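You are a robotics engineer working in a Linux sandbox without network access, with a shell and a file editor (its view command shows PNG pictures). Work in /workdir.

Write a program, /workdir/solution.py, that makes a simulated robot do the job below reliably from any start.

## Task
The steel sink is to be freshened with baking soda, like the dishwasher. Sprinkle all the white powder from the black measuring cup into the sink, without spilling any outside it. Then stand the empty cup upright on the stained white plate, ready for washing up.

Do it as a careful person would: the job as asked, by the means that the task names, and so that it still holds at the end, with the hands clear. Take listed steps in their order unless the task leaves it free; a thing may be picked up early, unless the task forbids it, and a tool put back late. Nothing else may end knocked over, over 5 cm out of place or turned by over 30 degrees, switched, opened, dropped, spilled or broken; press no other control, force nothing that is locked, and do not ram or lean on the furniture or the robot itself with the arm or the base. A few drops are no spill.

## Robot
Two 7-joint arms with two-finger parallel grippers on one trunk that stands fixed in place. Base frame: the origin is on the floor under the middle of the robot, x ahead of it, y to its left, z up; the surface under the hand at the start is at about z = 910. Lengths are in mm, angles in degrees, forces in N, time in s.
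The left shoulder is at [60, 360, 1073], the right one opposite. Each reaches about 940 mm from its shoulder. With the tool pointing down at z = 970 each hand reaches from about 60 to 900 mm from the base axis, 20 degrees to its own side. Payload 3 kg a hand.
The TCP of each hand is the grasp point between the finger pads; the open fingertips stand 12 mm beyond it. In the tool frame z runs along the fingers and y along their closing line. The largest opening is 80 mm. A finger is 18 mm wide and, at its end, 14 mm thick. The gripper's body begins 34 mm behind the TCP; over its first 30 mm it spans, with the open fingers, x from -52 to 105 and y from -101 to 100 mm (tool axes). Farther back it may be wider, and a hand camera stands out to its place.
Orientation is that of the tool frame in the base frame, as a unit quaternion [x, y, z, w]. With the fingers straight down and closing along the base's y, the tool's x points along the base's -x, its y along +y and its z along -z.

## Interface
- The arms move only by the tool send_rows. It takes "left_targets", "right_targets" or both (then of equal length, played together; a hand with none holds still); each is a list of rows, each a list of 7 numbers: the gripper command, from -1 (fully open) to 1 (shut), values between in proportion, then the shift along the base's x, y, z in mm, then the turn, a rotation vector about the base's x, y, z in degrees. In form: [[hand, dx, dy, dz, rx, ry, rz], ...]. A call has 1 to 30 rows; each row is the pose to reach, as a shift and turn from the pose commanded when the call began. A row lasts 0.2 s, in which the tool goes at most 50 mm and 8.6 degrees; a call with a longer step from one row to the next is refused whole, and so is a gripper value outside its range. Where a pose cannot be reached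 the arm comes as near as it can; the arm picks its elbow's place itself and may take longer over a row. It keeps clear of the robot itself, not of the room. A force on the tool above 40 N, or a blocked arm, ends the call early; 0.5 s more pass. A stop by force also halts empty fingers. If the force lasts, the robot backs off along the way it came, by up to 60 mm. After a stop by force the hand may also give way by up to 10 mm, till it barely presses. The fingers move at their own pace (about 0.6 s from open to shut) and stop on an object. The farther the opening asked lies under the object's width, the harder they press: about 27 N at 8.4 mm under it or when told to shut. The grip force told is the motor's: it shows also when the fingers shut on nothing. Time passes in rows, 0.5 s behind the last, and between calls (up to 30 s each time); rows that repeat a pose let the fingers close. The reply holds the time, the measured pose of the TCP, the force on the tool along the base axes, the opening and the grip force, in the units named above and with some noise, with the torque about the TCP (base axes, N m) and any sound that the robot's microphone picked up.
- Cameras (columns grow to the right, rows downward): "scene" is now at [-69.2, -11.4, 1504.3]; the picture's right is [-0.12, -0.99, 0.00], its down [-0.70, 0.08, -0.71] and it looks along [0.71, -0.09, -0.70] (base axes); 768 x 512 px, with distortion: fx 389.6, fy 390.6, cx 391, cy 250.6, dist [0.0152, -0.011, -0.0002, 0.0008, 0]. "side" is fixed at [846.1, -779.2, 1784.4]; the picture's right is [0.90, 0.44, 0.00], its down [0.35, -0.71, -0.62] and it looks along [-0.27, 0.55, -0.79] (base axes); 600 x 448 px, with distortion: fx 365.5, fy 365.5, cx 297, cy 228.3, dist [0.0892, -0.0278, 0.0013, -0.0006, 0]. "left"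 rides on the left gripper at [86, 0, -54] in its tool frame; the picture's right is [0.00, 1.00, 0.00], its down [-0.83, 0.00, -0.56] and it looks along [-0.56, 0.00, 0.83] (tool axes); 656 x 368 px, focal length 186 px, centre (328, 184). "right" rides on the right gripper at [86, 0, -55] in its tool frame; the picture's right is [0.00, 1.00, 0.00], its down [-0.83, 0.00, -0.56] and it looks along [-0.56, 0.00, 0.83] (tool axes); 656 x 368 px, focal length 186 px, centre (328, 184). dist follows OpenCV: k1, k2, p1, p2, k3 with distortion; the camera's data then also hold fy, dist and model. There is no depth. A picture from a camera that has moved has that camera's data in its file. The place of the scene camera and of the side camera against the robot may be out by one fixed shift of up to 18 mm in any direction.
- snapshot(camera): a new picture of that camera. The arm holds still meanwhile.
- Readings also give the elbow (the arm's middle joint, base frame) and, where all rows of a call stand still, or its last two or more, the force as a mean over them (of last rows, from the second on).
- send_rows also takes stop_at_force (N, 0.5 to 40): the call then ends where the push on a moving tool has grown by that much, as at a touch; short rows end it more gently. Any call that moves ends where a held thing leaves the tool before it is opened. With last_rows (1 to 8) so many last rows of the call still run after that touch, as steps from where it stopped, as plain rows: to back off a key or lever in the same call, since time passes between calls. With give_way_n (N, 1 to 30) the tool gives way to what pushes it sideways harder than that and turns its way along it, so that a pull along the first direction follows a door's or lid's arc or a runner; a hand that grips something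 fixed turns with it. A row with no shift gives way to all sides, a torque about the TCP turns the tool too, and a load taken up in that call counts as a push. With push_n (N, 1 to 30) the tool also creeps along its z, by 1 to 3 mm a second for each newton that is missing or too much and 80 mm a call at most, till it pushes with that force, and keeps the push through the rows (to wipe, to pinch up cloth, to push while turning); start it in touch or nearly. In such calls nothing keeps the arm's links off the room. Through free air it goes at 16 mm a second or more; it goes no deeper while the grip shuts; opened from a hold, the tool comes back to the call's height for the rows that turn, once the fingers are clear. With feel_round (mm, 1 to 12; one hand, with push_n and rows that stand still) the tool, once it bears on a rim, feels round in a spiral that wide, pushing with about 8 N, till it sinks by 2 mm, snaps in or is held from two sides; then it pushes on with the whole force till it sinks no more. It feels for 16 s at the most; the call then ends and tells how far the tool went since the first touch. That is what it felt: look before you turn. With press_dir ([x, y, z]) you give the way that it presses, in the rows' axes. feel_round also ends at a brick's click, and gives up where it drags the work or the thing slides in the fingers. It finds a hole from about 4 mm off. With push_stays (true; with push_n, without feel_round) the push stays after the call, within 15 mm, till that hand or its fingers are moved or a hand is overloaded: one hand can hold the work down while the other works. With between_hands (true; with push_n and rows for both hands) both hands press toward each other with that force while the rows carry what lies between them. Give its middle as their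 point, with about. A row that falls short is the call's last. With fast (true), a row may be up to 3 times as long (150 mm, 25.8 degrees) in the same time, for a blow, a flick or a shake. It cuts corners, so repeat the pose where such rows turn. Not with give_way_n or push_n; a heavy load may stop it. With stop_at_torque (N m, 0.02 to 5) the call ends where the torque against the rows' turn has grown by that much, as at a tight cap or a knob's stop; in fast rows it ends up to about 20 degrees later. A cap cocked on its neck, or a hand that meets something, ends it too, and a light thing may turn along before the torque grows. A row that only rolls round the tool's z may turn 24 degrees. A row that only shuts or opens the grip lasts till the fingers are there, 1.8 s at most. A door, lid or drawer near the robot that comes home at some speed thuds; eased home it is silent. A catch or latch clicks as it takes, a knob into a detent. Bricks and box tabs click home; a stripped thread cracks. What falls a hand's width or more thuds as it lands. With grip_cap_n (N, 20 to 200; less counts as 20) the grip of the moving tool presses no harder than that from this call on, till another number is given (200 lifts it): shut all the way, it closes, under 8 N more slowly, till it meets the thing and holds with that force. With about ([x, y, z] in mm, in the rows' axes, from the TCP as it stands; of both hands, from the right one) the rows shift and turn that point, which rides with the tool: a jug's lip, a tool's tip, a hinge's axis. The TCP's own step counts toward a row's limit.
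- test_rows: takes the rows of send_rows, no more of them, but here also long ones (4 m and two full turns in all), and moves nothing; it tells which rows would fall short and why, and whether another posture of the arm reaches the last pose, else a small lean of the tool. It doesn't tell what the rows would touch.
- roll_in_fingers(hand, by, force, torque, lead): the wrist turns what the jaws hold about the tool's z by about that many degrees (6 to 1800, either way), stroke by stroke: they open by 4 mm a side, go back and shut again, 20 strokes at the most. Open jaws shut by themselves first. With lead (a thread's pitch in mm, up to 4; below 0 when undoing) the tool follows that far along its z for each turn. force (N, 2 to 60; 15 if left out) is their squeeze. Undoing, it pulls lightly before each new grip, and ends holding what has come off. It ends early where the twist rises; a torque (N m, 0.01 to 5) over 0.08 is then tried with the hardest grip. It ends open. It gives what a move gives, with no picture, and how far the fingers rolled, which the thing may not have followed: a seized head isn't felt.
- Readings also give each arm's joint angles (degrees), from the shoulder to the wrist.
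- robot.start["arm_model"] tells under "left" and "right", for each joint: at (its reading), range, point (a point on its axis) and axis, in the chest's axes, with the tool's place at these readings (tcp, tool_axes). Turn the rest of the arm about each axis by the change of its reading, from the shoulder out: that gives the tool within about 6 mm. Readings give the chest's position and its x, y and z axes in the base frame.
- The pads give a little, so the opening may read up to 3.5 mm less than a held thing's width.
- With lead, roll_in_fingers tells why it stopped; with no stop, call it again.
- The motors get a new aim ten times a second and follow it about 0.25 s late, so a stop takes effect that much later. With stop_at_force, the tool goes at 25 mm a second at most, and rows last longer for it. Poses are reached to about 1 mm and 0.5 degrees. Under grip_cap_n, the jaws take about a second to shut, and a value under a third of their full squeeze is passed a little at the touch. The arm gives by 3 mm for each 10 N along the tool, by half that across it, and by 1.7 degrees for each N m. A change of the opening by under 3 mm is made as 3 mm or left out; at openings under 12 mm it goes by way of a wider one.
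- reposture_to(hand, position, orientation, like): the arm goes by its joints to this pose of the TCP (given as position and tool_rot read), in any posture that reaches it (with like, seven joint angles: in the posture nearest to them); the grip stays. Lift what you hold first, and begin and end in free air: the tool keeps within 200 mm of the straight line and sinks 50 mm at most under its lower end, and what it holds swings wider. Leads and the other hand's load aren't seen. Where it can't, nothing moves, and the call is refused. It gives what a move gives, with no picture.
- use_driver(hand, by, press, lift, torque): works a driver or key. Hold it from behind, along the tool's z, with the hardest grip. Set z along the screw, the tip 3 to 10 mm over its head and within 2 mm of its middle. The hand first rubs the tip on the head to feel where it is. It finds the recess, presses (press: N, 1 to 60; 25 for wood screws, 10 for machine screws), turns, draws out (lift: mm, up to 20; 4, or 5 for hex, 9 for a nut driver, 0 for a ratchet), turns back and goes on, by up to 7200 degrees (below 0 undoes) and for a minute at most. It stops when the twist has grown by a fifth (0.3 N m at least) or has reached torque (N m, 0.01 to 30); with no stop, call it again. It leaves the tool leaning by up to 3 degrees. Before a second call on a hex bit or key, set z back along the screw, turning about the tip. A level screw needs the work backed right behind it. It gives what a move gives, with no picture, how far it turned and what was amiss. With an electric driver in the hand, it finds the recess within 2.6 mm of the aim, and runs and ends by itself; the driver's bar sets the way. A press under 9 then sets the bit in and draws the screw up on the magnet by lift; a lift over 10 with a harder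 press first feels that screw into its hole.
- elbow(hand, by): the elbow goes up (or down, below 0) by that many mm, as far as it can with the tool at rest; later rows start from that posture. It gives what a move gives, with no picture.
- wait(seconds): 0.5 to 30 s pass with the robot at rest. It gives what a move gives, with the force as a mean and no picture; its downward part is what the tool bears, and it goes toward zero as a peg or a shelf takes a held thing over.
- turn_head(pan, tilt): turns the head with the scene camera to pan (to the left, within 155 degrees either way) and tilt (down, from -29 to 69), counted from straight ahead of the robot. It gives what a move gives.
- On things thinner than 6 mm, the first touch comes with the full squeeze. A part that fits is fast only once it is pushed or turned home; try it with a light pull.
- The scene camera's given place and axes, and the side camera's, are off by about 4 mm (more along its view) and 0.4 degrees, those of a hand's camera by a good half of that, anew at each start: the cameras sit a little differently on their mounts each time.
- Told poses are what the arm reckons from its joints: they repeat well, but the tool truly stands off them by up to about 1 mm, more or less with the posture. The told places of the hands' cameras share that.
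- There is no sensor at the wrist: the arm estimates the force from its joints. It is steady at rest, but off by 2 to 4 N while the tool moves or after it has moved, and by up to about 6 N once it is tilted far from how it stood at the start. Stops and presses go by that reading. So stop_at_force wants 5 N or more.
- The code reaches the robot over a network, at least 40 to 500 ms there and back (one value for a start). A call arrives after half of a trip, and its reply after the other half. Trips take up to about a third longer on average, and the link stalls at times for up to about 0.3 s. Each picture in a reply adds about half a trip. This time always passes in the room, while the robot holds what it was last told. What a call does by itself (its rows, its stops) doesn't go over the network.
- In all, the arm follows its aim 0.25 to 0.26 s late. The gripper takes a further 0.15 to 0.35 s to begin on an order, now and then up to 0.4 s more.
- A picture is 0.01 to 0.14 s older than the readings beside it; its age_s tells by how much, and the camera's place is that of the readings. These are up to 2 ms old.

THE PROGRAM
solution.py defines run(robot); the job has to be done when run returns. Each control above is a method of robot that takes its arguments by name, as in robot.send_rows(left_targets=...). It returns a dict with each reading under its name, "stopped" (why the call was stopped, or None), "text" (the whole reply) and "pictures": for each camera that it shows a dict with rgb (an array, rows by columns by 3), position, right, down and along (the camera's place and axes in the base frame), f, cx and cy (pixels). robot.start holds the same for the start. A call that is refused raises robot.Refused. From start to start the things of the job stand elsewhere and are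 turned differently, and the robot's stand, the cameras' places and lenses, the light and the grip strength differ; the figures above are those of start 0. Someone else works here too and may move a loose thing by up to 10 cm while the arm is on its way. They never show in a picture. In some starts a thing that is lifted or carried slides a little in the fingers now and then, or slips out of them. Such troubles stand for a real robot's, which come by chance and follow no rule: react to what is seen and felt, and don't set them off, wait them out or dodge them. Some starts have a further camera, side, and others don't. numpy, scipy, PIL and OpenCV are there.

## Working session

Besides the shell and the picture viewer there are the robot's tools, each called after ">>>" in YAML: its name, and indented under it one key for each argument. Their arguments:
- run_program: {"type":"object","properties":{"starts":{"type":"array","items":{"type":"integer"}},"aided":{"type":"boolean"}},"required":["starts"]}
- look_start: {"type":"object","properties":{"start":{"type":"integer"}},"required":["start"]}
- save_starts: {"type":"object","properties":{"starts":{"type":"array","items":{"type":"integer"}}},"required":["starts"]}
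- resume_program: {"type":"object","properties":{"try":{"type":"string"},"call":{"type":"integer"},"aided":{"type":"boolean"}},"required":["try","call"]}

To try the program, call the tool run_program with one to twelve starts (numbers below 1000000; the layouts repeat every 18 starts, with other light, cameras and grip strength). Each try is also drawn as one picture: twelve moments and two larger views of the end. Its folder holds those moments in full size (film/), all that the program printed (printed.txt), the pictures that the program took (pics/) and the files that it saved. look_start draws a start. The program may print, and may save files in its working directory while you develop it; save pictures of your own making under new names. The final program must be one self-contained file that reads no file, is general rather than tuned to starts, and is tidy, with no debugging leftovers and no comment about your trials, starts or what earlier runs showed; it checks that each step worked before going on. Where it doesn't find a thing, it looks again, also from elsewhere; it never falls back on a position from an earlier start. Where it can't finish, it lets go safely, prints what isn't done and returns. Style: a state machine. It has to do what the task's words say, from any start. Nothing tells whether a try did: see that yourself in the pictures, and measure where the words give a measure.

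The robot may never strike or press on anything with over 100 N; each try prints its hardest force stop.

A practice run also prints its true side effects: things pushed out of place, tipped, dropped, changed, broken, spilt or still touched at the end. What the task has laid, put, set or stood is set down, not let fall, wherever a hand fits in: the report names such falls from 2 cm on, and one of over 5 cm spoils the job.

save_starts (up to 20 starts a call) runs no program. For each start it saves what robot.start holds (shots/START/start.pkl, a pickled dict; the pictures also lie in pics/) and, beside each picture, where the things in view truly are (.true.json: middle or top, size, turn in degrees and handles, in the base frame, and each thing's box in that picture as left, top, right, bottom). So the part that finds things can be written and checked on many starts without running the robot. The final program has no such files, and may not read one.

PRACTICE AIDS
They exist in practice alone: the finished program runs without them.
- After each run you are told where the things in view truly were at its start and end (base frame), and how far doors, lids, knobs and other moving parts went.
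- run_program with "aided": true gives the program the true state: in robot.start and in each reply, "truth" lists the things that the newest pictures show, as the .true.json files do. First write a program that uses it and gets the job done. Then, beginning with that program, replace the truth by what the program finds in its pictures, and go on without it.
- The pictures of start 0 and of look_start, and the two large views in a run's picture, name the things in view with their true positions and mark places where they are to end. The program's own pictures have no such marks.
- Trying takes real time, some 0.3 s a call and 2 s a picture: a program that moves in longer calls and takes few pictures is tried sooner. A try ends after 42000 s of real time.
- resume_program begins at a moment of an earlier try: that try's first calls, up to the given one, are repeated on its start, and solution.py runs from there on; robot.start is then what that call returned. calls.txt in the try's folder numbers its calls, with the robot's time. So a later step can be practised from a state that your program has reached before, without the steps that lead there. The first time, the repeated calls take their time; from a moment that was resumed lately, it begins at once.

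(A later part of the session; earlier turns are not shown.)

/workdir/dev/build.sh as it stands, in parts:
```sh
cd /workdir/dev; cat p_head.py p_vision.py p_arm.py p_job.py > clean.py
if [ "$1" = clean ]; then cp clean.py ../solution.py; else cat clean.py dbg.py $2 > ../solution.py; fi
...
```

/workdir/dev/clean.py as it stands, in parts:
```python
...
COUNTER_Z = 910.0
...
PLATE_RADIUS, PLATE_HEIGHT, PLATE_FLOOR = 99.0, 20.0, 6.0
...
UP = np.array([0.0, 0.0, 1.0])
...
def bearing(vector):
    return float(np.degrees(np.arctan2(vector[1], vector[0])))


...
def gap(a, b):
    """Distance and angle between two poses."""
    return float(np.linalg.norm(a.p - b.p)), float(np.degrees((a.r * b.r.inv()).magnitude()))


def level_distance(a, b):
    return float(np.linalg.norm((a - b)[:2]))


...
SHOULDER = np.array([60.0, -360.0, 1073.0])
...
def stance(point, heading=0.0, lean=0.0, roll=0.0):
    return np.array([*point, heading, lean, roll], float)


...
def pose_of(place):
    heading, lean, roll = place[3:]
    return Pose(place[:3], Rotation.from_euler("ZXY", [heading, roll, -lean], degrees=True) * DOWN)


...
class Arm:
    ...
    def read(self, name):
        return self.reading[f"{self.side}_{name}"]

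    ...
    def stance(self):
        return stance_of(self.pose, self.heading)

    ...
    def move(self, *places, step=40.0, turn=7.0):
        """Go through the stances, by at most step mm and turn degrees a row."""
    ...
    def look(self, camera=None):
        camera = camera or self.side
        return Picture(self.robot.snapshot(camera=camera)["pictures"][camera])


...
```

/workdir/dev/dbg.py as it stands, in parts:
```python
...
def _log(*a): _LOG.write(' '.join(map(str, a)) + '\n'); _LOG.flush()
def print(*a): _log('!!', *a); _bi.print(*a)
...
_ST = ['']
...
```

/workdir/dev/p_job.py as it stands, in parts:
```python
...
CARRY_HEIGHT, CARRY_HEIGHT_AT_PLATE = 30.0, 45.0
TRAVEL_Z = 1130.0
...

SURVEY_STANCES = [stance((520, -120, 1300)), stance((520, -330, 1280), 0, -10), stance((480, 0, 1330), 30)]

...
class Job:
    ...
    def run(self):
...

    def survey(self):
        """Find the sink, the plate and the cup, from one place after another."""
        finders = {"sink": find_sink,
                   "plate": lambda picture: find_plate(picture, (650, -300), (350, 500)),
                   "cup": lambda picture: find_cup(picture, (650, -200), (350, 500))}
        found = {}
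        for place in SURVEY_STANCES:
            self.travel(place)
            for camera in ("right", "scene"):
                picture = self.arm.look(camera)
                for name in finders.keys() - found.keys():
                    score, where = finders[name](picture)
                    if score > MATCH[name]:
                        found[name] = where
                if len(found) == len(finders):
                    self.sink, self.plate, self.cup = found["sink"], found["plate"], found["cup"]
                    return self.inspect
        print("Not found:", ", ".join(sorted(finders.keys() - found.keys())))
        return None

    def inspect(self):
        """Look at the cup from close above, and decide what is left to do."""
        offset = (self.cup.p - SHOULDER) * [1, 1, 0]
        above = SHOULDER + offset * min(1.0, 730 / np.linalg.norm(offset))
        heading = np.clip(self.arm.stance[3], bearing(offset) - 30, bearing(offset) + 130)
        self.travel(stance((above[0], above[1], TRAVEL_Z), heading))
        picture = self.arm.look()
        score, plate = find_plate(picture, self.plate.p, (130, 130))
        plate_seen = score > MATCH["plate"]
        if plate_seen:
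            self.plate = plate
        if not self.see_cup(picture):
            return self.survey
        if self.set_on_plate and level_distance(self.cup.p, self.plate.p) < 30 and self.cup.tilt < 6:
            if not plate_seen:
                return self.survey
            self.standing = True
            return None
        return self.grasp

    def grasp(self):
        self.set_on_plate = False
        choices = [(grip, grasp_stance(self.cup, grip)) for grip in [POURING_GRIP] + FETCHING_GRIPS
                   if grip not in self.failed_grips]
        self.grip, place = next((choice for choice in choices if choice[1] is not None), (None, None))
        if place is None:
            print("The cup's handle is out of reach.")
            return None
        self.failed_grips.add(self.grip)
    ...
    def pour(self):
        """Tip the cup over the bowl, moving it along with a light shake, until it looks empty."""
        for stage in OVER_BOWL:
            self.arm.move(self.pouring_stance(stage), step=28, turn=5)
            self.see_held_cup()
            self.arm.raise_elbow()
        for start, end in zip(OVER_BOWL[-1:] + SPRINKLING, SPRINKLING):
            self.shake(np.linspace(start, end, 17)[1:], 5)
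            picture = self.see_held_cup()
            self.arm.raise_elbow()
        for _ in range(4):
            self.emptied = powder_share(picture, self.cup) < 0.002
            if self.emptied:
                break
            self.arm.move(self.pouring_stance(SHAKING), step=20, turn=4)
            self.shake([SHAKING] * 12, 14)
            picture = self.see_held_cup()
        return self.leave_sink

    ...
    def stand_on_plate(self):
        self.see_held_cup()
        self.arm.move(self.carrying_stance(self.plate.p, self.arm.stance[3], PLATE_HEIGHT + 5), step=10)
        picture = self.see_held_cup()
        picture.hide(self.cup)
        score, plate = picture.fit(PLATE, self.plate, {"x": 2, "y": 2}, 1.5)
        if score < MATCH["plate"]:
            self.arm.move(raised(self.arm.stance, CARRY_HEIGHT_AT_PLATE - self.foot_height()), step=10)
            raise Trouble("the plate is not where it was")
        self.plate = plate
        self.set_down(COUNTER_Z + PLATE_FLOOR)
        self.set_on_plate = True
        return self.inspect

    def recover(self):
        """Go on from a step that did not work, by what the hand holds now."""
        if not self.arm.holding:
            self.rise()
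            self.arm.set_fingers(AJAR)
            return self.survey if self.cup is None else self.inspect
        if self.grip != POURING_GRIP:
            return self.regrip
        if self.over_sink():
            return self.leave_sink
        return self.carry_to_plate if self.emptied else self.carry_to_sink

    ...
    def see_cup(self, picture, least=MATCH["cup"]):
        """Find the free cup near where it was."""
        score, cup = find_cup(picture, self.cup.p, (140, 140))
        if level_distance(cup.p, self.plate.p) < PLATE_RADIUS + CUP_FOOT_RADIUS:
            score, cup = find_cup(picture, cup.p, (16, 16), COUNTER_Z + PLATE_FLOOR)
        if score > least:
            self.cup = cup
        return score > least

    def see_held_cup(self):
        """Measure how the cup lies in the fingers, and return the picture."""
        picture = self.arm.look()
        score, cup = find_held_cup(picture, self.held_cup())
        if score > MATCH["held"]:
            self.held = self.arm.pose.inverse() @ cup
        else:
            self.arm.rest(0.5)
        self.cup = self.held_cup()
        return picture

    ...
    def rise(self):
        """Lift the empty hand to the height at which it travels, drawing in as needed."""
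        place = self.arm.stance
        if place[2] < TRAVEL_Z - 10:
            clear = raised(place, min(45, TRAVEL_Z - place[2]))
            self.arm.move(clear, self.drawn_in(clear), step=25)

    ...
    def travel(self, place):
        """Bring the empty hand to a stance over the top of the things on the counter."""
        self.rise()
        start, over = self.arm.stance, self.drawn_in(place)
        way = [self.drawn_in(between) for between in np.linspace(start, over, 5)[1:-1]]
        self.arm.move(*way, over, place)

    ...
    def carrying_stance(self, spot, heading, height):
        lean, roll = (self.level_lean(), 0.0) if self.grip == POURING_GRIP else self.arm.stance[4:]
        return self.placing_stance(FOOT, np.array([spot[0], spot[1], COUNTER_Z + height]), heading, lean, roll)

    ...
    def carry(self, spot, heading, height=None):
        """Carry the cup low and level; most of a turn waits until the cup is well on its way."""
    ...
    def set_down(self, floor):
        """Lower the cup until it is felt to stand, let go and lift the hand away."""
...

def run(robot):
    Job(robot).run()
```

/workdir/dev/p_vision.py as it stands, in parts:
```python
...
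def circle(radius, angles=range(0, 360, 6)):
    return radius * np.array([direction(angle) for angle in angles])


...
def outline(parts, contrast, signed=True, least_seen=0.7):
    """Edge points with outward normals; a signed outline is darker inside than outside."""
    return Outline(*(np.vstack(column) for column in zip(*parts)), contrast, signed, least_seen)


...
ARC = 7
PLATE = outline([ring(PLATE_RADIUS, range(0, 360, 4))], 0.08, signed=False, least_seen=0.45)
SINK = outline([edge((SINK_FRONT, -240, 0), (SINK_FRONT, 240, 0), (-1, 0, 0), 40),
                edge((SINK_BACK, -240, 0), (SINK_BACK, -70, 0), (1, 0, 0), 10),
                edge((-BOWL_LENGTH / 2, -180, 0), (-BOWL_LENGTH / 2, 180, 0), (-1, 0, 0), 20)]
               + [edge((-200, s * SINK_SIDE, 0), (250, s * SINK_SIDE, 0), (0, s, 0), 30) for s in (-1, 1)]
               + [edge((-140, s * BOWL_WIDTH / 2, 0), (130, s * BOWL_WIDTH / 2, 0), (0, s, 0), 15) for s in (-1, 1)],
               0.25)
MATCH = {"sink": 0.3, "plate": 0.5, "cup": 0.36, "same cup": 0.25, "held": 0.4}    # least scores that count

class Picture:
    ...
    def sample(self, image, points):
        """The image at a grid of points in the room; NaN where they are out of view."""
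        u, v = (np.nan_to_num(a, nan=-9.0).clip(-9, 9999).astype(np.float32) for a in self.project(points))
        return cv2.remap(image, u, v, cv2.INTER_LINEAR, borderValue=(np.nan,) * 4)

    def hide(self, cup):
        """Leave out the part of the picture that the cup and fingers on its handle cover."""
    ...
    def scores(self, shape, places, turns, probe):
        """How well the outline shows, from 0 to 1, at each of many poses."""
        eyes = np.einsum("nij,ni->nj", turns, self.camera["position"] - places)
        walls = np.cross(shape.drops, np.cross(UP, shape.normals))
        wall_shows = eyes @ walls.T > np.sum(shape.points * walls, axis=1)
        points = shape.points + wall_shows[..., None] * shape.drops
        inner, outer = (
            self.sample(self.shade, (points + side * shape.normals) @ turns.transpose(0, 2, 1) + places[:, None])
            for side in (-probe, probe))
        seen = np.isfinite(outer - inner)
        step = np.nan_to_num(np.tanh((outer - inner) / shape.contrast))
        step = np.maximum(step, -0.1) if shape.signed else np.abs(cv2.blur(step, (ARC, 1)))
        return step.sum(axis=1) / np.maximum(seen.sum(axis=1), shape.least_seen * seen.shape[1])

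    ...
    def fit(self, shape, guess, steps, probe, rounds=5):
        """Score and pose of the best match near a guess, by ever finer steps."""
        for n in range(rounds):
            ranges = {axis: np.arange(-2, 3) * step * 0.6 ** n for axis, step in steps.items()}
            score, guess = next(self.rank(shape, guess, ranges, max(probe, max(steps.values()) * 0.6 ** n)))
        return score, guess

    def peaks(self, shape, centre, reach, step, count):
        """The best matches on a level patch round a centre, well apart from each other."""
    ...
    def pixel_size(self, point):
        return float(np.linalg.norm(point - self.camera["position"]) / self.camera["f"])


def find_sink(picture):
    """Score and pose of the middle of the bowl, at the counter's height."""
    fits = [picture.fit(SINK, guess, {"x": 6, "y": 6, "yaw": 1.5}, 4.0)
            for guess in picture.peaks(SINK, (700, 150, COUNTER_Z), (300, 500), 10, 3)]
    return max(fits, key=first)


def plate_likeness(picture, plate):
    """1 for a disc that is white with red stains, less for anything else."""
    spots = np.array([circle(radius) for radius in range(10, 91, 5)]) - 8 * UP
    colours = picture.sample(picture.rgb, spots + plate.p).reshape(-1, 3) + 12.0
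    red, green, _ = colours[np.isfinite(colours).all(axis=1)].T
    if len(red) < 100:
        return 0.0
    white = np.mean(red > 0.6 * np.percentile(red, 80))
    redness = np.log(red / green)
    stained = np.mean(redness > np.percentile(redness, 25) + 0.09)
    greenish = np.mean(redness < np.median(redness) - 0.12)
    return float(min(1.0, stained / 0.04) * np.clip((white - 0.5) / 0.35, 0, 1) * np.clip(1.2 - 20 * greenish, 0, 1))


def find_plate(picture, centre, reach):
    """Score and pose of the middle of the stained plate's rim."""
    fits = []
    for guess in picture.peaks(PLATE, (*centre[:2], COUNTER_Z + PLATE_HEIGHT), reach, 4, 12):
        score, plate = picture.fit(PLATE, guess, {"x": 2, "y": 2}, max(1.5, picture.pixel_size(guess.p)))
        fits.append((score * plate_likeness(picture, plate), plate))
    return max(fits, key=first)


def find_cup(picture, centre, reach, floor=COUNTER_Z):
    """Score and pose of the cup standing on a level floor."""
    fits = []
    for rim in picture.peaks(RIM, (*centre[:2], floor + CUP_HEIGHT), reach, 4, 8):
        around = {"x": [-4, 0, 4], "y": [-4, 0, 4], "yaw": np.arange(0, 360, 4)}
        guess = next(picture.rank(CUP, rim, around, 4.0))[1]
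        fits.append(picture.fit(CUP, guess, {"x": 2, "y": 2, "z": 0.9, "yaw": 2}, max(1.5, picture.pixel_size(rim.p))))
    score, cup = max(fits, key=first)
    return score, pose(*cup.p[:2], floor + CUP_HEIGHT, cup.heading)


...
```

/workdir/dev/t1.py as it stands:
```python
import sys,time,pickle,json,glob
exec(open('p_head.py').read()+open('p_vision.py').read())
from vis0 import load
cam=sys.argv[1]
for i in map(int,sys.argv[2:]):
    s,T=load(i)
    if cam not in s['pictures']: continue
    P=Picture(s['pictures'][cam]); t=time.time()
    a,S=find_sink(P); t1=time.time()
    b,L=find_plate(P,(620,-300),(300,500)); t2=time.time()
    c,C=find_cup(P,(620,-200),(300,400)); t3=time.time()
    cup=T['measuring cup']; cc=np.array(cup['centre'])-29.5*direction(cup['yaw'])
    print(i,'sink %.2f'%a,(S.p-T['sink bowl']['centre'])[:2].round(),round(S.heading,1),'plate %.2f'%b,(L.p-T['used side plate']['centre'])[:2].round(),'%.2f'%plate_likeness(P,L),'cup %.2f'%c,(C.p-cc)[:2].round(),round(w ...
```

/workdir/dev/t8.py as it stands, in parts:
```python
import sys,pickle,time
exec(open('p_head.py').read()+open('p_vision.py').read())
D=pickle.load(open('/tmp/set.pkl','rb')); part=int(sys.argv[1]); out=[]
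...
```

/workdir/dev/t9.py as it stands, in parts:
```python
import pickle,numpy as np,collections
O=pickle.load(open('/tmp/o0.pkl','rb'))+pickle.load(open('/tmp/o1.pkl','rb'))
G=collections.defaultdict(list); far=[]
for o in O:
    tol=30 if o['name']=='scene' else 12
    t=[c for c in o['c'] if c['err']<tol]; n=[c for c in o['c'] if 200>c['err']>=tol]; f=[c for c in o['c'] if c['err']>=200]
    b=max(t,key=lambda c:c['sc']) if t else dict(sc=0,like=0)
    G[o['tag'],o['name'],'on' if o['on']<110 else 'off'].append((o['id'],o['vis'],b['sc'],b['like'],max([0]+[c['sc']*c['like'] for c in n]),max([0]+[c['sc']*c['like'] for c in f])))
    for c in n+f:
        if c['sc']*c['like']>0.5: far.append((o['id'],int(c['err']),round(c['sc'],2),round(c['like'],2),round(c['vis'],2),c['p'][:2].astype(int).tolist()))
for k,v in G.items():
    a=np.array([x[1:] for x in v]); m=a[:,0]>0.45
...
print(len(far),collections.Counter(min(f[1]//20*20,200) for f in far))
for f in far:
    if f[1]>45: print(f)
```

```bash
cd /workdir/dev && python3 - <<'E'
s=open('p_vision.py').read()
old=s[s.index('def plate_likeness'):s.index('def find_cup(')]
new='''def plate_likeness(picture, plate):
    """1 for a disc that is white with red stains, less for anything else."""
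    spots = np.array([circle(radius) for radius in range(10, 91, 5)]) - 8 * UP
    colours = np.log(picture.sample(picture.rgb, spots + plate.p).reshape(-1, 3) + 12.0)
    red, green, blue = colours[np.isfinite(colours).all(axis=1)].T
    if len(red) < 100:
        return 0.0
    redness = red - green - np.percentile(red - green, 25)
    yellowness = green - blue - np.median((green - blue)[redness < 0.04])
    stained = (redness > 0.09) & (np.abs(yellowness) < 0.4 * redness)
    foreign = (redness < -0.1) | (np.abs(yellowness) > 0.06 + 0.7 * np.abs(redness))
    return float(min(1.0, stained.mean() / 0.05) * np.clip(1.2 - foreign.mean() / 0.04, 0, 1))


def plate_rims(picture, centre, reach):
    """Scores and poses of the circles of a plate's size."""
    return [picture.fit(PLATE, guess, {"x": 2, "y": 2}, max(1.5, picture.pixel_size(guess.p)))
            for guess in picture.peaks(PLATE, (*centre[:2], COUNTER_Z + PLATE_HEIGHT), reach, 4, 12)]


def find_plate(picture, centre, reach):
    """Score and pose of the middle of the stained plate's rim."""
    return max(((score * plate_likeness(picture, plate), plate) for score, plate in plate_rims(picture, centre, reach)),
               key=first)


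'''
s=s.replace(old,new)
s=s.replace('"plate": 0.5,','"plate": 0.45,')
s=s.replace("ARC = 7\nPLATE","PLATE")
s=s.replace("np.abs(cv2.blur(step, (ARC, 1)))","np.abs(cv2.blur(step, (7, 1)))")
s=s.replace('''"""Edge points with outward normals; a signed outline is darker inside than outside."""''','''"""Edge points with outward normals.

    A signed outline is darker inside than outside; of any other, each short stretch may be either.
    """''')
open('p_vision.py','w').write(s)

s=open('p_job.py').read()
old=s[s.index('    def survey(self):'):s.index('    def grasp(self):')]
new='''    def survey(self):
        """Find the cup, the plate and the sink, from one place after another."""
        found = {}
        for place, camera in itertools.product(SURVEY_STANCES, ("right", "scene")):
            self.travel(place)
            picture = self.arm.look(camera)
            for name, finder in (("cup", find_cup), ("plate", find_plate), ("sink", find_sink)):
                if name not in found:
                    score, where = finder(picture, *SEARCH_AREAS[name])
                    if score > MATCH[name]:
                        found[name] = where
                if name == "cup" and name in found:
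                    picture.hide(found[name])
            if len(found) == len(SEARCH_AREAS):
                self.sink, self.plate, self.cup = found["sink"], found["plate"], found["cup"]
                return self.inspect
        print("Not found:", ", ".join(sorted(SEARCH_AREAS.keys() - found.keys())))
        return None

    def inspect(self):
        """Look at the cup from close above, and decide what is left to do."""
        offset = (self.cup.p - SHOULDER) * [1, 1, 0]
        above = SHOULDER + offset * min(1.0, 730 / np.linalg.norm(offset))
        heading = np.clip(self.arm.stance[3], bearing(offset) - 30, bearing(offset) + 130)
        self.travel(stance((above[0], above[1], TRAVEL_Z), heading))
        picture = self.arm.look()
        if not self.see_cup(picture):
            return self.survey
        plate_seen = self.see_plate(picture)
        if self.set_on_plate and level_distance(self.cup.p, self.plate.p) < 30 and self.cup.tilt < 6:
            if not plate_seen:
                return self.survey
            self.standing = True
            return None
        return self.grasp

'''
s=s.replace(old,new)
s=s.replace('''SURVEY_STANCES =''','''SEARCH_AREAS = {"cup": ((640, -200), (300, 500)),           # middle and half sizes
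                "plate": ((600, -300), (270, 450)),
                "sink": ((700, 150), (300, 500))}
NEARBY = (136, 136)
SURVEY_STANCES =''')
s=s.replace('''            picture = self.see_held_cup()
            picture.hide(self.cup)
            score, plate = find_plate(picture, self.plate.p, (130, 130))
            if score > MATCH["plate"]:
                self.plate = plate
                self.carry(plate.p, heading, CARRY_HEIGHT_AT_PLATE)
''','''            if self.see_plate(self.see_held_cup()):
                self.carry(self.plate.p, heading, CARRY_HEIGHT_AT_PLATE)
''')
s=s.replace('''        score, plate = picture.fit(PLATE, self.plate, {"x": 2, "y": 2}, 1.5)
        if score < MATCH["plate"]:
''','''        score, plate = max(plate_rims(picture, self.plate.p, NEARBY), key=first)
        if score < MATCH["rim"] or level_distance(plate.p, self.cup.p) > 20:
''')
s=s.replace('''        self.plate = plate
        self.set_down(COUNTER_Z + PLATE_FLOOR)''','''        self.plate = plate
        self.arm.move(self.carrying_stance(plate.p, self.arm.stance[3], PLATE_HEIGHT + 5), step=10)
        self.set_down(COUNTER_Z + PLATE_FLOOR)''')
s=s.replace("find_cup(picture, self.cup.p, (140, 140))","find_cup(picture, self.cup.p, NEARBY)")
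s=s.replace('''    def see_held_cup(self):''','''    def see_plate(self, picture):
        """Find the plate near where it was."""
        picture.hide(self.cup)
        score, plate = find_plate(picture, self.plate.p, NEARBY)
        if score > MATCH["plate"]:
            self.plate = plate
        return score > MATCH["plate"]

    def see_held_cup(self):''')
s=s.replace('''        self.rise()
        start, over = self.arm.stance''','''        if max(gap(self.arm.pose, pose_of(place))) < 3:
            return
        self.rise()
        start, over = self.arm.stance''')
open('p_job.py','w').write(s)
s=open('p_vision.py').read()
s=s.replace('"plate": 0.45,','"plate": 0.45, "rim": 0.5,')
s=s.replace('def find_sink(picture):','def find_sink(picture, centre, reach):').replace('picture.peaks(SINK, (700, 150, COUNTER_Z), (300, 500), 10, 3)','picture.peaks(SINK, (*centre[:2], COUNTER_Z), reach, 10, 3)')
s=s.replace('}    # least scores that count','}').replace('MATCH = {','\n# The least scores that count as a find.\nMATCH = {')
open('p_vision.py','w').write(s)
s=open('dbg.py').read()
old=s[s.index('_fit0 ='):s.index('def run(robot):')]
s=s.replace(old,'''_pr0 = plate_rims
def plate_rims(*a):
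    r = _pr0(*a); b = max(r, key=first)
    if _ST[0] == 'stand_on_plate': _log('    ring %.2f' % b[0], b[1].p.round().astype(int).tolist(), _K.get('used side plate', {}).get('centre'))
    return r
''')
open('dbg.py','w').write(s)
E
sed -i 's/find_sink(P)/find_sink(P,(700,150),(300,500))/' t1.py
(python3 t8.py 0 & python3 t8.py 1; wait); python3 t9.py | head -30; bash build.sh
```

```text
('survey', 'right', 'off') 32 32 true [0.68 0.72 0.76] near [0.58 0.62 0.68] far [0.02 0.41 0.49]
('carry_to_plate', 'right', 'off') 23 8 true [0.55 0.6  0.8 ] near [0.28 0.39 0.46] far [0. 0. 0.]
('inspect', 'right', 'off') 28 17 true [0.73 0.77 0.83] near [0.54 0.7  0.77] far [0. 0. 0.]
('stand_on_plate', 'right', 'on') 16 12 true [0. 0. 0.] near [0.07 0.4  0.44] far [0. 0. 0.]
('inspect', 'right', 'on') 28 28 true [0.53 0.57 0.75] near [0.4  0.6  0.66] far [0. 0. 0.]
('survey', 'scene', 'on') 5 5 true [0.72 0.72 0.73] near [0.67 0.69 0.7 ] far [0.   0.13 0.21]
('survey', 'right', 'on') 6 6 true [0.74 0.75 0.77] near [0.65 0.68 0.71] far [0.  0.1 0.2]
('survey', 'scene', 'off') 18 18 true [0.61 0.65 0.7 ] near [0.   0.58 0.59] far [0.   0.13 0.53]
('carry_to_plate', 'right', 'on') 1 1 true [0.61 0.61 0.61] near [0.31 0.31 0.31] far [0. 0. 0.]
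206 Counter({0: 103, 20: 97, 40: 5, 200: 1})
('007_0:18', 49, 0.54, 1.0, np.float64(0.83), [592, -448])
('s2scene', 355, 0.53, 1.0, np.float64(0.46), [468, -754])
```

>>> run_program:
  starts: [0,1,2,3,11,12]
  aided: true

```text
start 0: the program ran to its end; ended at 78 s after 49 calls; force stops 0; side effects: none; picture: runs/008_start0/film.png
truly, at the start (base frame, mm): measuring cup middle [660.0, -98.0, 938.0], turned 140.0 degrees; sink bowl middle [696.0, 235.0, 752.0], turned -90.0 degrees; used side plate middle [625.0, -485.0, 920.0], turned -24.0 degrees; tap spout middle [852.0, 235.0, 1182.0], turned to 0.0 degrees (shut 0.0, open 60.0); measuring jug middle [850.0, -365.0, 982.0], turned -90.0 degrees
truly, at the end (base frame, mm): measuring cup middle [605.0, -463.0, 944.0], turned 135.0 degrees; sink bowl middle [696.0, 235.0, 752.0], turned -90.0 degrees; used side plate middle [625.0, -485.0, 920.0], turned -24.0 degrees; used tumbler middle [680.0, -700.0, 956.0], turned -90.0 degrees; measuring jug middle [850.0, -365.0, 982.0], turned -90.0 degrees; dish brush middle [800.0, -600.0, 930.0], turned -90.0 degrees; used fork middle [500.0, -700.0, 921.0], turned 0.0 degrees; top drawer middle [627.0, -494.0, 787.0], slid to 0.0 (shut 0.0, open 475.0); dishwasher plug middle [988.0, -470.0, 1130.0], turned -90.0 degrees; dishwasher cord middle [930.0, -590.0, 944.0]; water valve middle [937.0, -720.0, 1121.0], turned to 0.0 degrees (shut 0.0, open 90.0)
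truly, parts that move: tap spout turns from 0 (shut) to 60 (open) degrees: 0 at the start, 0 to 0 on the way, 0 at the end; tap lever turns from 0 (shut) to 40 (open) degrees: 0 at the start, 0 to 0 on the way, 0 at the end; top drawer slides from 0 (shut) to 475 (open) mm: 0 at the start, 0 to 0 on the way, 0 at the end; second drawer slides from 0 (shut) to 475 (open) mm: 0 at the start, 0 to 0 on the way, 0 at the end; water valve turns from 0 (shut) to 90 (open) degrees: 0 at the start, 0 to 0 on the way, 0 at the end
Done: the powder is in the sink and the empty cup stands on the plate.

start 1: the program ran to its end; ended at 145 s after 83 calls; force stops 0; side effects: none; picture: runs/008_start1/film.png
truly, at the start (base frame, mm): measuring cup middle [762.0, -96.0, 938.0], turned -134.0 degrees; sink bowl middle [697.0, 235.0, 752.0], turned -90.0 degrees; used side plate middle [488.0, -431.0, 920.0], turned 97.0 degrees; tap spout middle [852.0, 235.0, 1182.0], turned to 0.0 degrees (shut 0.0, open 60.0); tap lever middle [930.0, 175.0, 982.0], turned to 0.0 degrees (shut 0.0, open 40.0); measuring jug middle [850.0, -365.0, 982.0], turned -90.0 degrees
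truly, at the end (base frame, mm): measuring cup middle [483.0, -401.0, 944.0], turned 109.0 degrees; sink bowl middle [697.0, 235.0, 752.0], turned -90.0 degrees; used side plate middle [488.0, -431.0, 920.0], turned 97.0 degrees; used fork middle [500.0, -700.0, 921.0], turned 0.0 degrees; top drawer middle [626.0, -494.0, 787.0], slid to 0.0 (shut 0.0, open 475.0); used tumbler middle [680.0, -700.0, 956.0], turned -90.0 degrees; measuring jug middle [850.0, -365.0, 982.0], turned -90.0 degrees; dish brush middle [800.0, -600.0, 930.0], turned -90.0 degrees
truly, parts that move: tap spout turns from 0 (shut) to 60 (open) degrees: 0 at the start, 0 to 0 on the way, 0 at the end; tap lever turns from 0 (shut) to 40 (open) degrees: 0 at the start, 0 to 0 on the way, 0 at the end; top drawer slides from 0 (shut) to 475 (open) mm: 0 at the start, 0 to 0 on the way, 0 at the end; second drawer slides from 0 (shut) to 475 (open) mm: 0 at the start, 0 to 0 on the way, 0 at the end
Done: the powder is in the sink and the empty cup stands on the plate.

start 2: the program ran to its end; ended at 139 s after 89 calls; force stops 0; side effects: none; picture: runs/008_start2/film.png
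truly, at the start (base frame, mm): measuring cup middle [590.0, -166.0, 938.0], turned -123.0 degrees; sink bowl middle [647.0, 235.0, 752.0], turned -90.0 degrees; used side plate middle [556.0, -410.0, 920.0], turned 102.0 degrees; tap spout middle [802.0, 235.0, 1182.0], turned to 0.0 degrees (shut 0.0, open 60.0); tap lever middle [880.0, 175.0, 982.0], turned to 0.0 degrees (shut 0.0, open 40.0)
truly, at the end (base frame, mm): measuring cup middle [538.0, -388.0, 944.0], turned 129.0 degrees; sink bowl middle [647.0, 235.0, 752.0], turned -90.0 degrees; used side plate middle [556.0, -410.0, 920.0], turned 102.0 degrees; measuring jug middle [800.0, -365.0, 982.0], turned -90.0 degrees; used tumbler middle [630.0, -700.0, 956.0], turned -90.0 degrees; top drawer middle [577.0, -494.0, 787.0], slid to 0.0 (shut 0.0, open 475.0); dish brush middle [750.0, -600.0, 930.0], turned -90.0 degrees; used fork middle [450.0, -700.0, 921.0], turned 0.0 degrees; dishwasher plug middle [938.0, -470.0, 1130.0], turned -90.0 degrees; dishwasher cord middle [880.0, -590.0, 944.0]
truly, parts that move: tap spout turns from 0 (shut) to 60 (open) degrees: 0 at the start, 0 to 0 on the way, 0 at the end; tap lever turns from 0 (shut) to 40 (open) degrees: 0 at the start, 0 to 0 on the way, 0 at the end; top drawer slides from 0 (shut) to 475 (open) mm: 0 at the start, 0 to 0 on the way, 0 at the end; second drawer slides from 0 (shut) to 475 (open) mm: 0 at the start, 0 to 0 on the way, 0 at the end
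lift: the cup slipped out of the fingers
lift: the cup slipped out of the fingers
Done: the powder is in the sink and the empty cup stands on the plate.

start 3: the program ran to its end; ended at 111 s after 67 calls; force stops 0; side effects: none; picture: runs/008_start3/film.png
truly, at the start (base frame, mm): measuring cup middle [545.0, -62.0, 938.0], turned -66.0 degrees; sink bowl middle [647.0, 285.0, 752.0], turned -90.0 degrees; used side plate middle [559.0, -408.0, 920.0], turned 122.0 degrees; tap spout middle [802.0, 285.0, 1182.0], turned to 0.0 degrees (shut 0.0, open 60.0); tap lever middle [880.0, 225.0, 982.0], turned to 0.0 degrees (shut 0.0, open 40.0); measuring jug middle [800.0, -315.0, 982.0], turned -90.0 degrees; dishwasher plug middle [938.0, -420.0, 1130.0], turned -90.0 degrees
truly, at the end (base frame, mm): measuring cup middle [543.0, -385.0, 944.0], turned 126.0 degrees; sink bowl middle [647.0, 285.0, 752.0], turned -90.0 degrees; used side plate middle [559.0, -408.0, 920.0], turned 122.0 degrees; measuring jug middle [800.0, -315.0, 982.0], turned -90.0 degrees; used tumbler middle [630.0, -650.0, 956.0], turned -90.0 degrees; dish brush middle [750.0, -550.0, 930.0], turned -90.0 degrees; used fork middle [450.0, -650.0, 921.0], turned 0.0 degrees; top drawer middle [577.0, -444.0, 787.0], slid to 0.0 (shut 0.0, open 475.0); dishwasher plug middle [938.0, -420.0, 1130.0], turned -90.0 degrees; dishwasher cord middle [880.0, -540.0, 944.0]
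truly, parts that move: tap spout turns from 0 (shut) to 60 (open) degrees: 0 at the start, 0 to 0 on the way, 0 at the end; tap lever turns from 0 (shut) to 40 (open) degrees: 0 at the start, 0 to 0 on the way, 0 at the end; top drawer slides from 0 (shut) to 475 (open) mm: 0 at the start, 0 to 0 on the way, 0 at the end; second drawer slides from 0 (shut) to 475 (open) mm: 0 at the start, 0 to 0 on the way, 0 at the end; water valve turns from 0 (shut) to 90 (open) degrees: 0 at the start, 0 to 0 on the way, 0 at the end
Done: the powder is in the sink and the empty cup stands on the plate.

start 11: the program ran to its end; ended at 132 s after 81 calls; force stops 0; side effects: none; picture: runs/008_start11/film.png
truly, at the start (base frame, mm): measuring cup middle [643.0, -86.0, 938.0], turned -118.0 degrees; sink bowl middle [647.0, 285.0, 752.0], turned -90.0 degrees; used side plate middle [453.0, -363.0, 920.0], turned -57.0 degrees; tap spout middle [802.0, 285.0, 1182.0], turned to 0.0 degrees (shut 0.0, open 60.0); measuring jug middle [800.0, -315.0, 982.0], turned -90.0 degrees; tap lever middle [880.0, 225.0, 982.0], turned to 0.0 degrees (shut 0.0, open 40.0); dishwasher plug middle [938.0, -420.0, 1130.0], turned -90.0 degrees
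truly, at the end (base frame, mm): measuring cup middle [445.0, -336.0, 944.0], turned 111.0 degrees; sink bowl middle [647.0, 285.0, 752.0], turned -90.0 degrees; used side plate middle [453.0, -363.0, 920.0], turned -57.0 degrees; used fork middle [450.0, -650.0, 921.0], turned 0.0 degrees; top drawer middle [576.0, -444.0, 787.0], slid to 0.0 (shut 0.0, open 475.0); measuring jug middle [800.0, -315.0, 982.0], turned -90.0 degrees; used tumbler middle [630.0, -650.0, 956.0], turned -90.0 degrees; dish brush middle [750.0, -550.0, 930.0], turned -90.0 degrees
truly, parts that move: tap spout turns from 0 (shut) to 60 (open) degrees: 0 at the start, 0 to 0 on the way, 0 at the end; tap lever turns from 0 (shut) to 40 (open) degrees: 0 at the start, 0 to 0 on the way, 0 at the end; top drawer slides from 0 (shut) to 475 (open) mm: 0 at the start, 0 to 0 on the way, 0 at the end; second drawer slides from 0 (shut) to 475 (open) mm: 0 at the start, 0 to 0 on the way, 0 at the end
turn_cup: the cup slipped out of the fingers
Done: the powder is in the sink and the empty cup stands on the plate.

start 12: the program ran to its end; ended at 126 s after 64 calls; force stops 0; side effects: none; picture: runs/008_start12/film.png
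truly, at the start (base frame, mm): measuring cup middle [771.0, -46.0, 938.0], turned -118.0 degrees; sink bowl middle [697.0, 285.0, 752.0], turned -90.0 degrees; used side plate middle [533.0, -422.0, 920.0], turned -38.0 degrees; tap spout middle [852.0, 285.0, 1182.0], turned to 0.0 degrees (shut 0.0, open 60.0); measuring jug middle [850.0, -315.0, 982.0], turned -90.0 degrees
truly, at the end (base frame, mm): measuring cup middle [521.0, -396.0, 944.0], turned 111.0 degrees; sink bowl middle [697.0, 285.0, 752.0], turned -90.0 degrees; used side plate middle [533.0, -422.0, 920.0], turned -38.0 degrees; used fork middle [500.0, -650.0, 921.0], turned 0.0 degrees; used tumbler middle [680.0, -650.0, 956.0], turned -90.0 degrees; top drawer middle [626.0, -444.0, 787.0], slid to 0.0 (shut 0.0, open 475.0); dish brush middle [800.0, -550.0, 930.0], turned -90.0 degrees; measuring jug middle [850.0, -315.0, 982.0], turned -90.0 degrees; dishwasher plug middle [988.0, -420.0, 1130.0], turned -90.0 degrees
truly, parts that move: tap spout turns from 0 (shut) to 60 (open) degrees: 0 at the start, 0 to 0 on the way, 0 at the end; tap lever turns from 0 (shut) to 40 (open) degrees: 0 at the start, 0 to 0 on the way, 0 at the end; top drawer slides from 0 (shut) to 475 (open) mm: 0 at the start, 0 to 0 on the way, 0 at the end; second drawer slides from 0 (shut) to 475 (open) mm: 0 at the start, 0 to 0 on the way, 0 at the end
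Done: the powder is in the sink and the empty cup stands on the plate.
```

View /workdir/runs/008_start1/film.png

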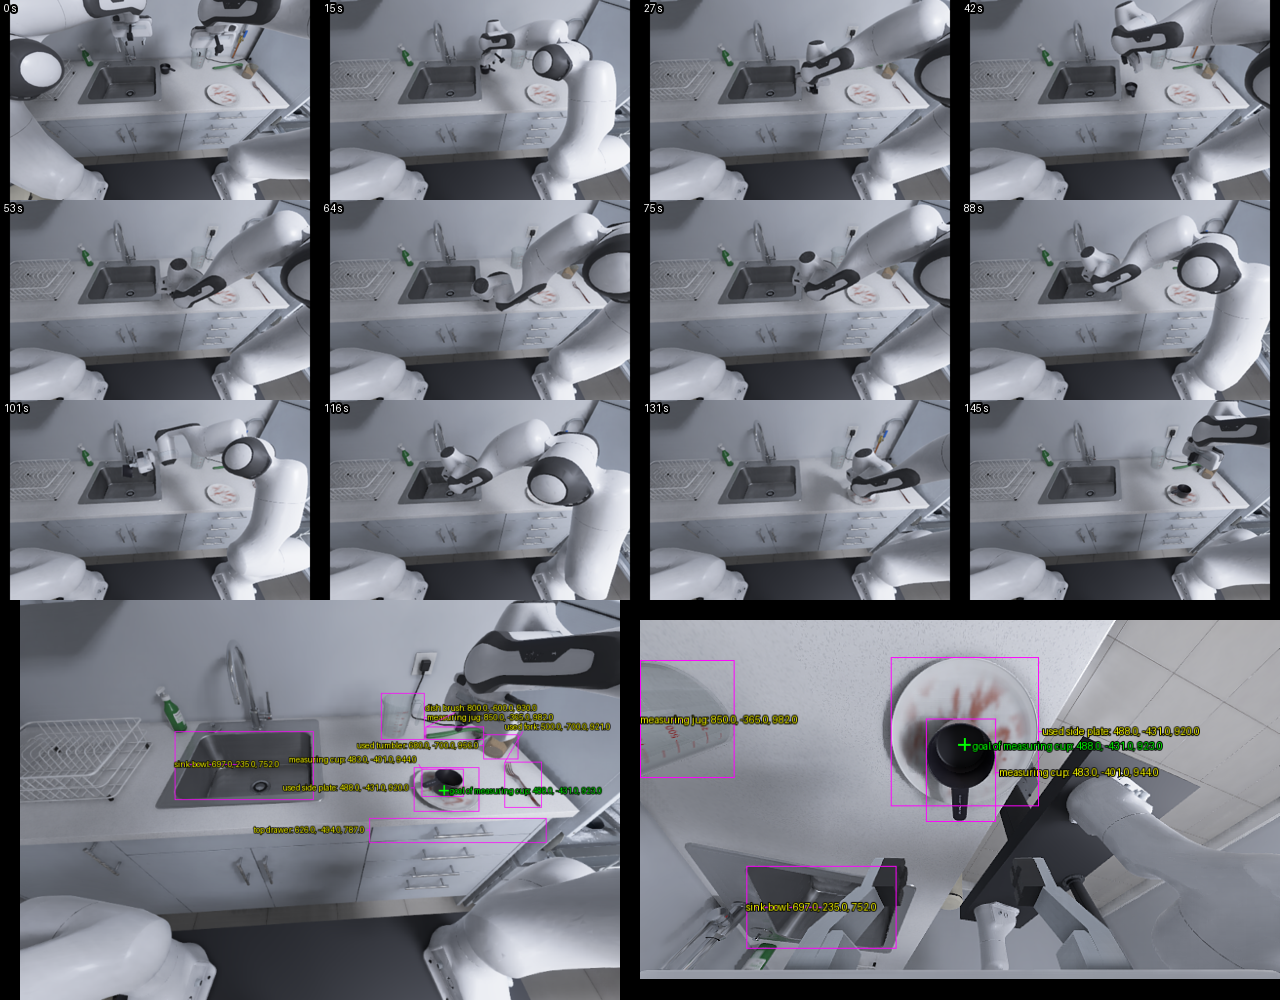

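```bash
cd /workdir/dev && cat > sm.py <<'E'
import sys,re,glob
# compact summary of runs
for pat in sys.argv[1:]:
  for d in sorted(glob.glob(f'/workdir/runs/{pat}*'),key=lambda d:(d.split('/')[-1][:3],int(d.split('start')[-1]))):
    try: L=open(d+'/log.txt').read().split('\n')
    except: continue
    st=[l.split()[1] for l in L if l.startswith('STATE')]
    ab=dict(clear_left_arm='',survey='S',inspect='i',grasp='g',lift='l',turn_cup='T',regrip='R',carry_to_sink='c',pour='P',leave_sink='v',carry_to_plate='p',stand_on_plate='s',recover='!',withdraw='.')
    f=lambda n:[float(l.split()[1]) for l in L if l.strip().startswith(n+' ')]
    mn=lambda n:'%.2f'%min(f(n)) if f(n) else '-'
    ez=[int(re.search(r'ez (\d+)',l).group(1)) for l in L if ' ez ' in l]
    g=[float(l.split(' w ')[1].split()[1]) for l in L if ' w ' in l and ' ez ' in l]
    ih=[eval(re.search(r'inhand (\[.*\])',l).group(1)) for l in L if 'find_held_cup' in l]
    print(d.split('/')[-1],''.join(ab.get(s,'<'+s+'>') for s in st),'held',mn('find_held_cup'),'cup',mn('find_cup'),'ring',mn('ring'),'pw',f('powder_share'),'ez',min(ez),'grip',int(max(g)),'ihz',(min(x[2] for x in ih),max(x[2] for x in ih)) if ih else '')
    for l in L:
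        if 'TRUE MOVE' in l: print('     ',l)
E
python3 sm.py 008; cat ../runs/008_start1/log.txt | sed -n 95,150p | cut -c1-170
```

```text
008_start0 SiglcPvpsi. held 0.63 cup 0.54 ring 0.74 pw [0.0, 0.0] ez 1269 grip 27 ihz (-13, -11)
008_start1 SiglTiglcRiglcPvpsi. held 0.58 cup 0.43 ring 0.61 pw [0.0, 0.0] ez 1264 grip 31 ihz (-34, -14)
008_start2 Sigl!iglTigl!iglcPvpsi. held 0.64 cup 0.52 ring 0.79 pw [0.0, 0.0] ez 1299 grip 28 ihz (-12, -10)
008_start3 SiglcRiglcPvpsi. held 0.64 cup 0.59 ring 0.87 pw [0.0, 0.0] ez 1275 grip 25 ihz (-22, -10)
008_start11 SiglT!iSiglRiglcPvpsi. held 0.64 cup 0.24 ring 0.77 pw [0.0, 0.0] ez 1280 grip 43 ihz (-11, 5)
008_start12 SiglTiglcPvpsi. held 0.57 cup 0.47 ring 0.67 pw [0.0, 0.0] ez 1237 grip 22 ihz (-35, -14)
  send_rows t100.9 [606, 142, 1106] j [1, 33, 36, 95, 83, 59, -124] ez 1301 F [0.8, 1.7, 1.7] w 22.8 31.1 
  shot 17 right  TRUE c[600, 169, 1084] yaw-75 t106 inhand [-15, 0, -10]
    find_held_cup 0.67 [605, 146, 1049] h-76 t106 inhand [-16, 0, -15]
  elbow t102.9 [606, 143, 1106] j [10, 30, 24, 95, 88, 64, -124] ez 1307 F [1.7, 1.1, 2.7] w 22.8 31.5 
  send_rows t107.5 [612, 130, 1131] j [2, 40, 33, 97, 111, 84, -142] ez 1271 F [2.8, 0.8, 3.7] w 22.8 31.0 
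  shot 18 right  TRUE c[608, 165, 1128] yaw-82 t140 inhand [-15, 0, -10]
    find_held_cup 0.76 [608, 165, 1087] h-82 t140 inhand [-16, -1, -14]
  elbow t109.4 [612, 130, 1131] j [7, 38, 25, 97, 115, 87, -141] ez 1277 F [3.7, 1.8, 2.5] w 22.8 30.8 
    powder_share 0.0000
STATE leave_sink 
  send_rows t112.8 [578, 154, 1064] j [30, 31, 8, 82, 43, 68, -100] ez 1300 F [2.0, 0.3, 0.6] w 22.8 30.9 
  send_rows t116.2 [548, 84, 984] j [52, 21, -8, 106, -21, 47, -101] ez 1339 F [2.7, 0.6, -0.1] w 22.8 30.7 
  shot 19 right  TRUE c[575, 74, 963] yaw159 t1 inhand [-15, 0, -10]
    find_held_cup 0.66 [600, 65, 995] h159 t0 inhand [-17, 0, -15]
    powder_share 0.0000
  send_rows t119.5 [496, -80, 984] j [46, -2, -11, 138, -29, 36, -102] ez 1391 F [1.7, 2.7, -1.1] w 22.8 31.0 
  shot 20 right  TRUE c[522, -90, 963] yaw159 t1 inhand [-14, 0, -9]
    find_held_cup 0.69 [547, -99, 996] h159 t0 inhand [-17, -1, -15]
STATE carry_to_plate 
  send_rows t121.3 [496, -80, 998] j [46, -4, -11, 138, -28, 38, -103] ez 1392 F [2.0, 1.1, -2.0] w 22.8 31.3 
  send_rows t124.1 [459, -278, 999] j [38, -28, -28, 160, -39, 32, -129] ez 1387 F [1.9, 1.3, -1.6] w 22.8 31.1 
  shot 21 right  TRUE c[487, -283, 978] yaw169 t1 inhand [-14, 0, -10]
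    find_held_cup 0.60 [513, -288, 1010] h169 t0 inhand [-17, -1, -15]
    find_plate 0.63 [485, -436, 930] h0 t0 
  send_rows t129.0 [466, -383, 998] j [21, -22, -19, 153, -36, 47, -83] ez 1394 F [1.1, 1.1, -1.5] w 22.8 30.9 
STATE stand_on_plate 
  shot 22 right  TRUE c[475, -410, 978] yaw109 t1 inhand [-14, 0, -10]
    find_held_cup 0.72 [485, -435, 1011] h110 t0 inhand [-16, -1, -15]
  send_rows t131.1 [466, -384, 979] j [20, -20, -19, 155, -37, 43, -81] ez 1397 F [2.9, 1.9, 0.2] w 22.8 31.7 
  shot 23 right  TRUE c[475, -410, 958] yaw109 t1 inhand [-14, 0, -10]
    find_held_cup 0.71 [485, -436, 990] h110 t1 inhand [-16, -1, -15]
    ring 0.61 [493, -426, 930] [488.0, -431.0, 920.0]
  send_rows t133.1 [474, -374, 978] j [21, -18, -19, 153, -36, 44, -81] ez 1398 F [2.4, 0.1, -1.8] w 22.8 30.9 
  send_rows t134.0 [474, -374, 971] j [21, -16, -19, 153, -36, 43, -81] ez 1398 F [2.5, 1.0, -0.2] w 22.8 31.1 
  send_rows t135.7 [474, -374, 964] j [21, -15, -18, 153, -37, 42, -80] ez 1398 F [3.5, 1.1, -0.5] w 22.8 30.4 stopped in row 4 (right hand): the force on the tool change
  send_rows t136.9 [474, -374, 964] j [21, -16, -19, 153, -37, 41, -80] ez 1398 F [2.9, 0.9, 0.4] w 22.8 31.0 stopped in row 2 (right hand): the force on the tool changed
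  send_rows t138.0 [474, -374, 964] j [21, -16, -18, 153, -37, 42, -80] ez 1398 F [3.0, 1.2, -0.7] w 22.8 31.4 stopped in row 2 (right hand): the force on the tool change
  send_rows t140.2 [474, -374, 964] j [21, -15, -19, 153, -36, 42, -80] ez 1398 F [3.3, 1.2, -1.3] w 58.0 0.1 
  send_rows t142.3 [474, -374, 1130] j [22, -30, -15, 140, -28, 68, -90] ez 1387 F [3.4, 1.7, -2.1] w 58.0 0.0 
STATE inspect 
  send_rows t144.1 [493, -426, 1130] j [24, -24, -29, 132, -12, 70, -108] ez 1390 F [1.0, 1.2, -1.1] w 58.0 0.1 
  shot 24 right  TRUE c[483, -401, 944] yaw109 t0
    find_cup 0.72 [490, -424, 965] h108 t0 
    find_cup 0.72 [491, -424, 971] h108 t0 
    find_plate 0.70 [489, -429, 930] h0 t0 
STATE withdraw 
!! Done: the powder is in the sink and the empty cup stands on the plate.
```

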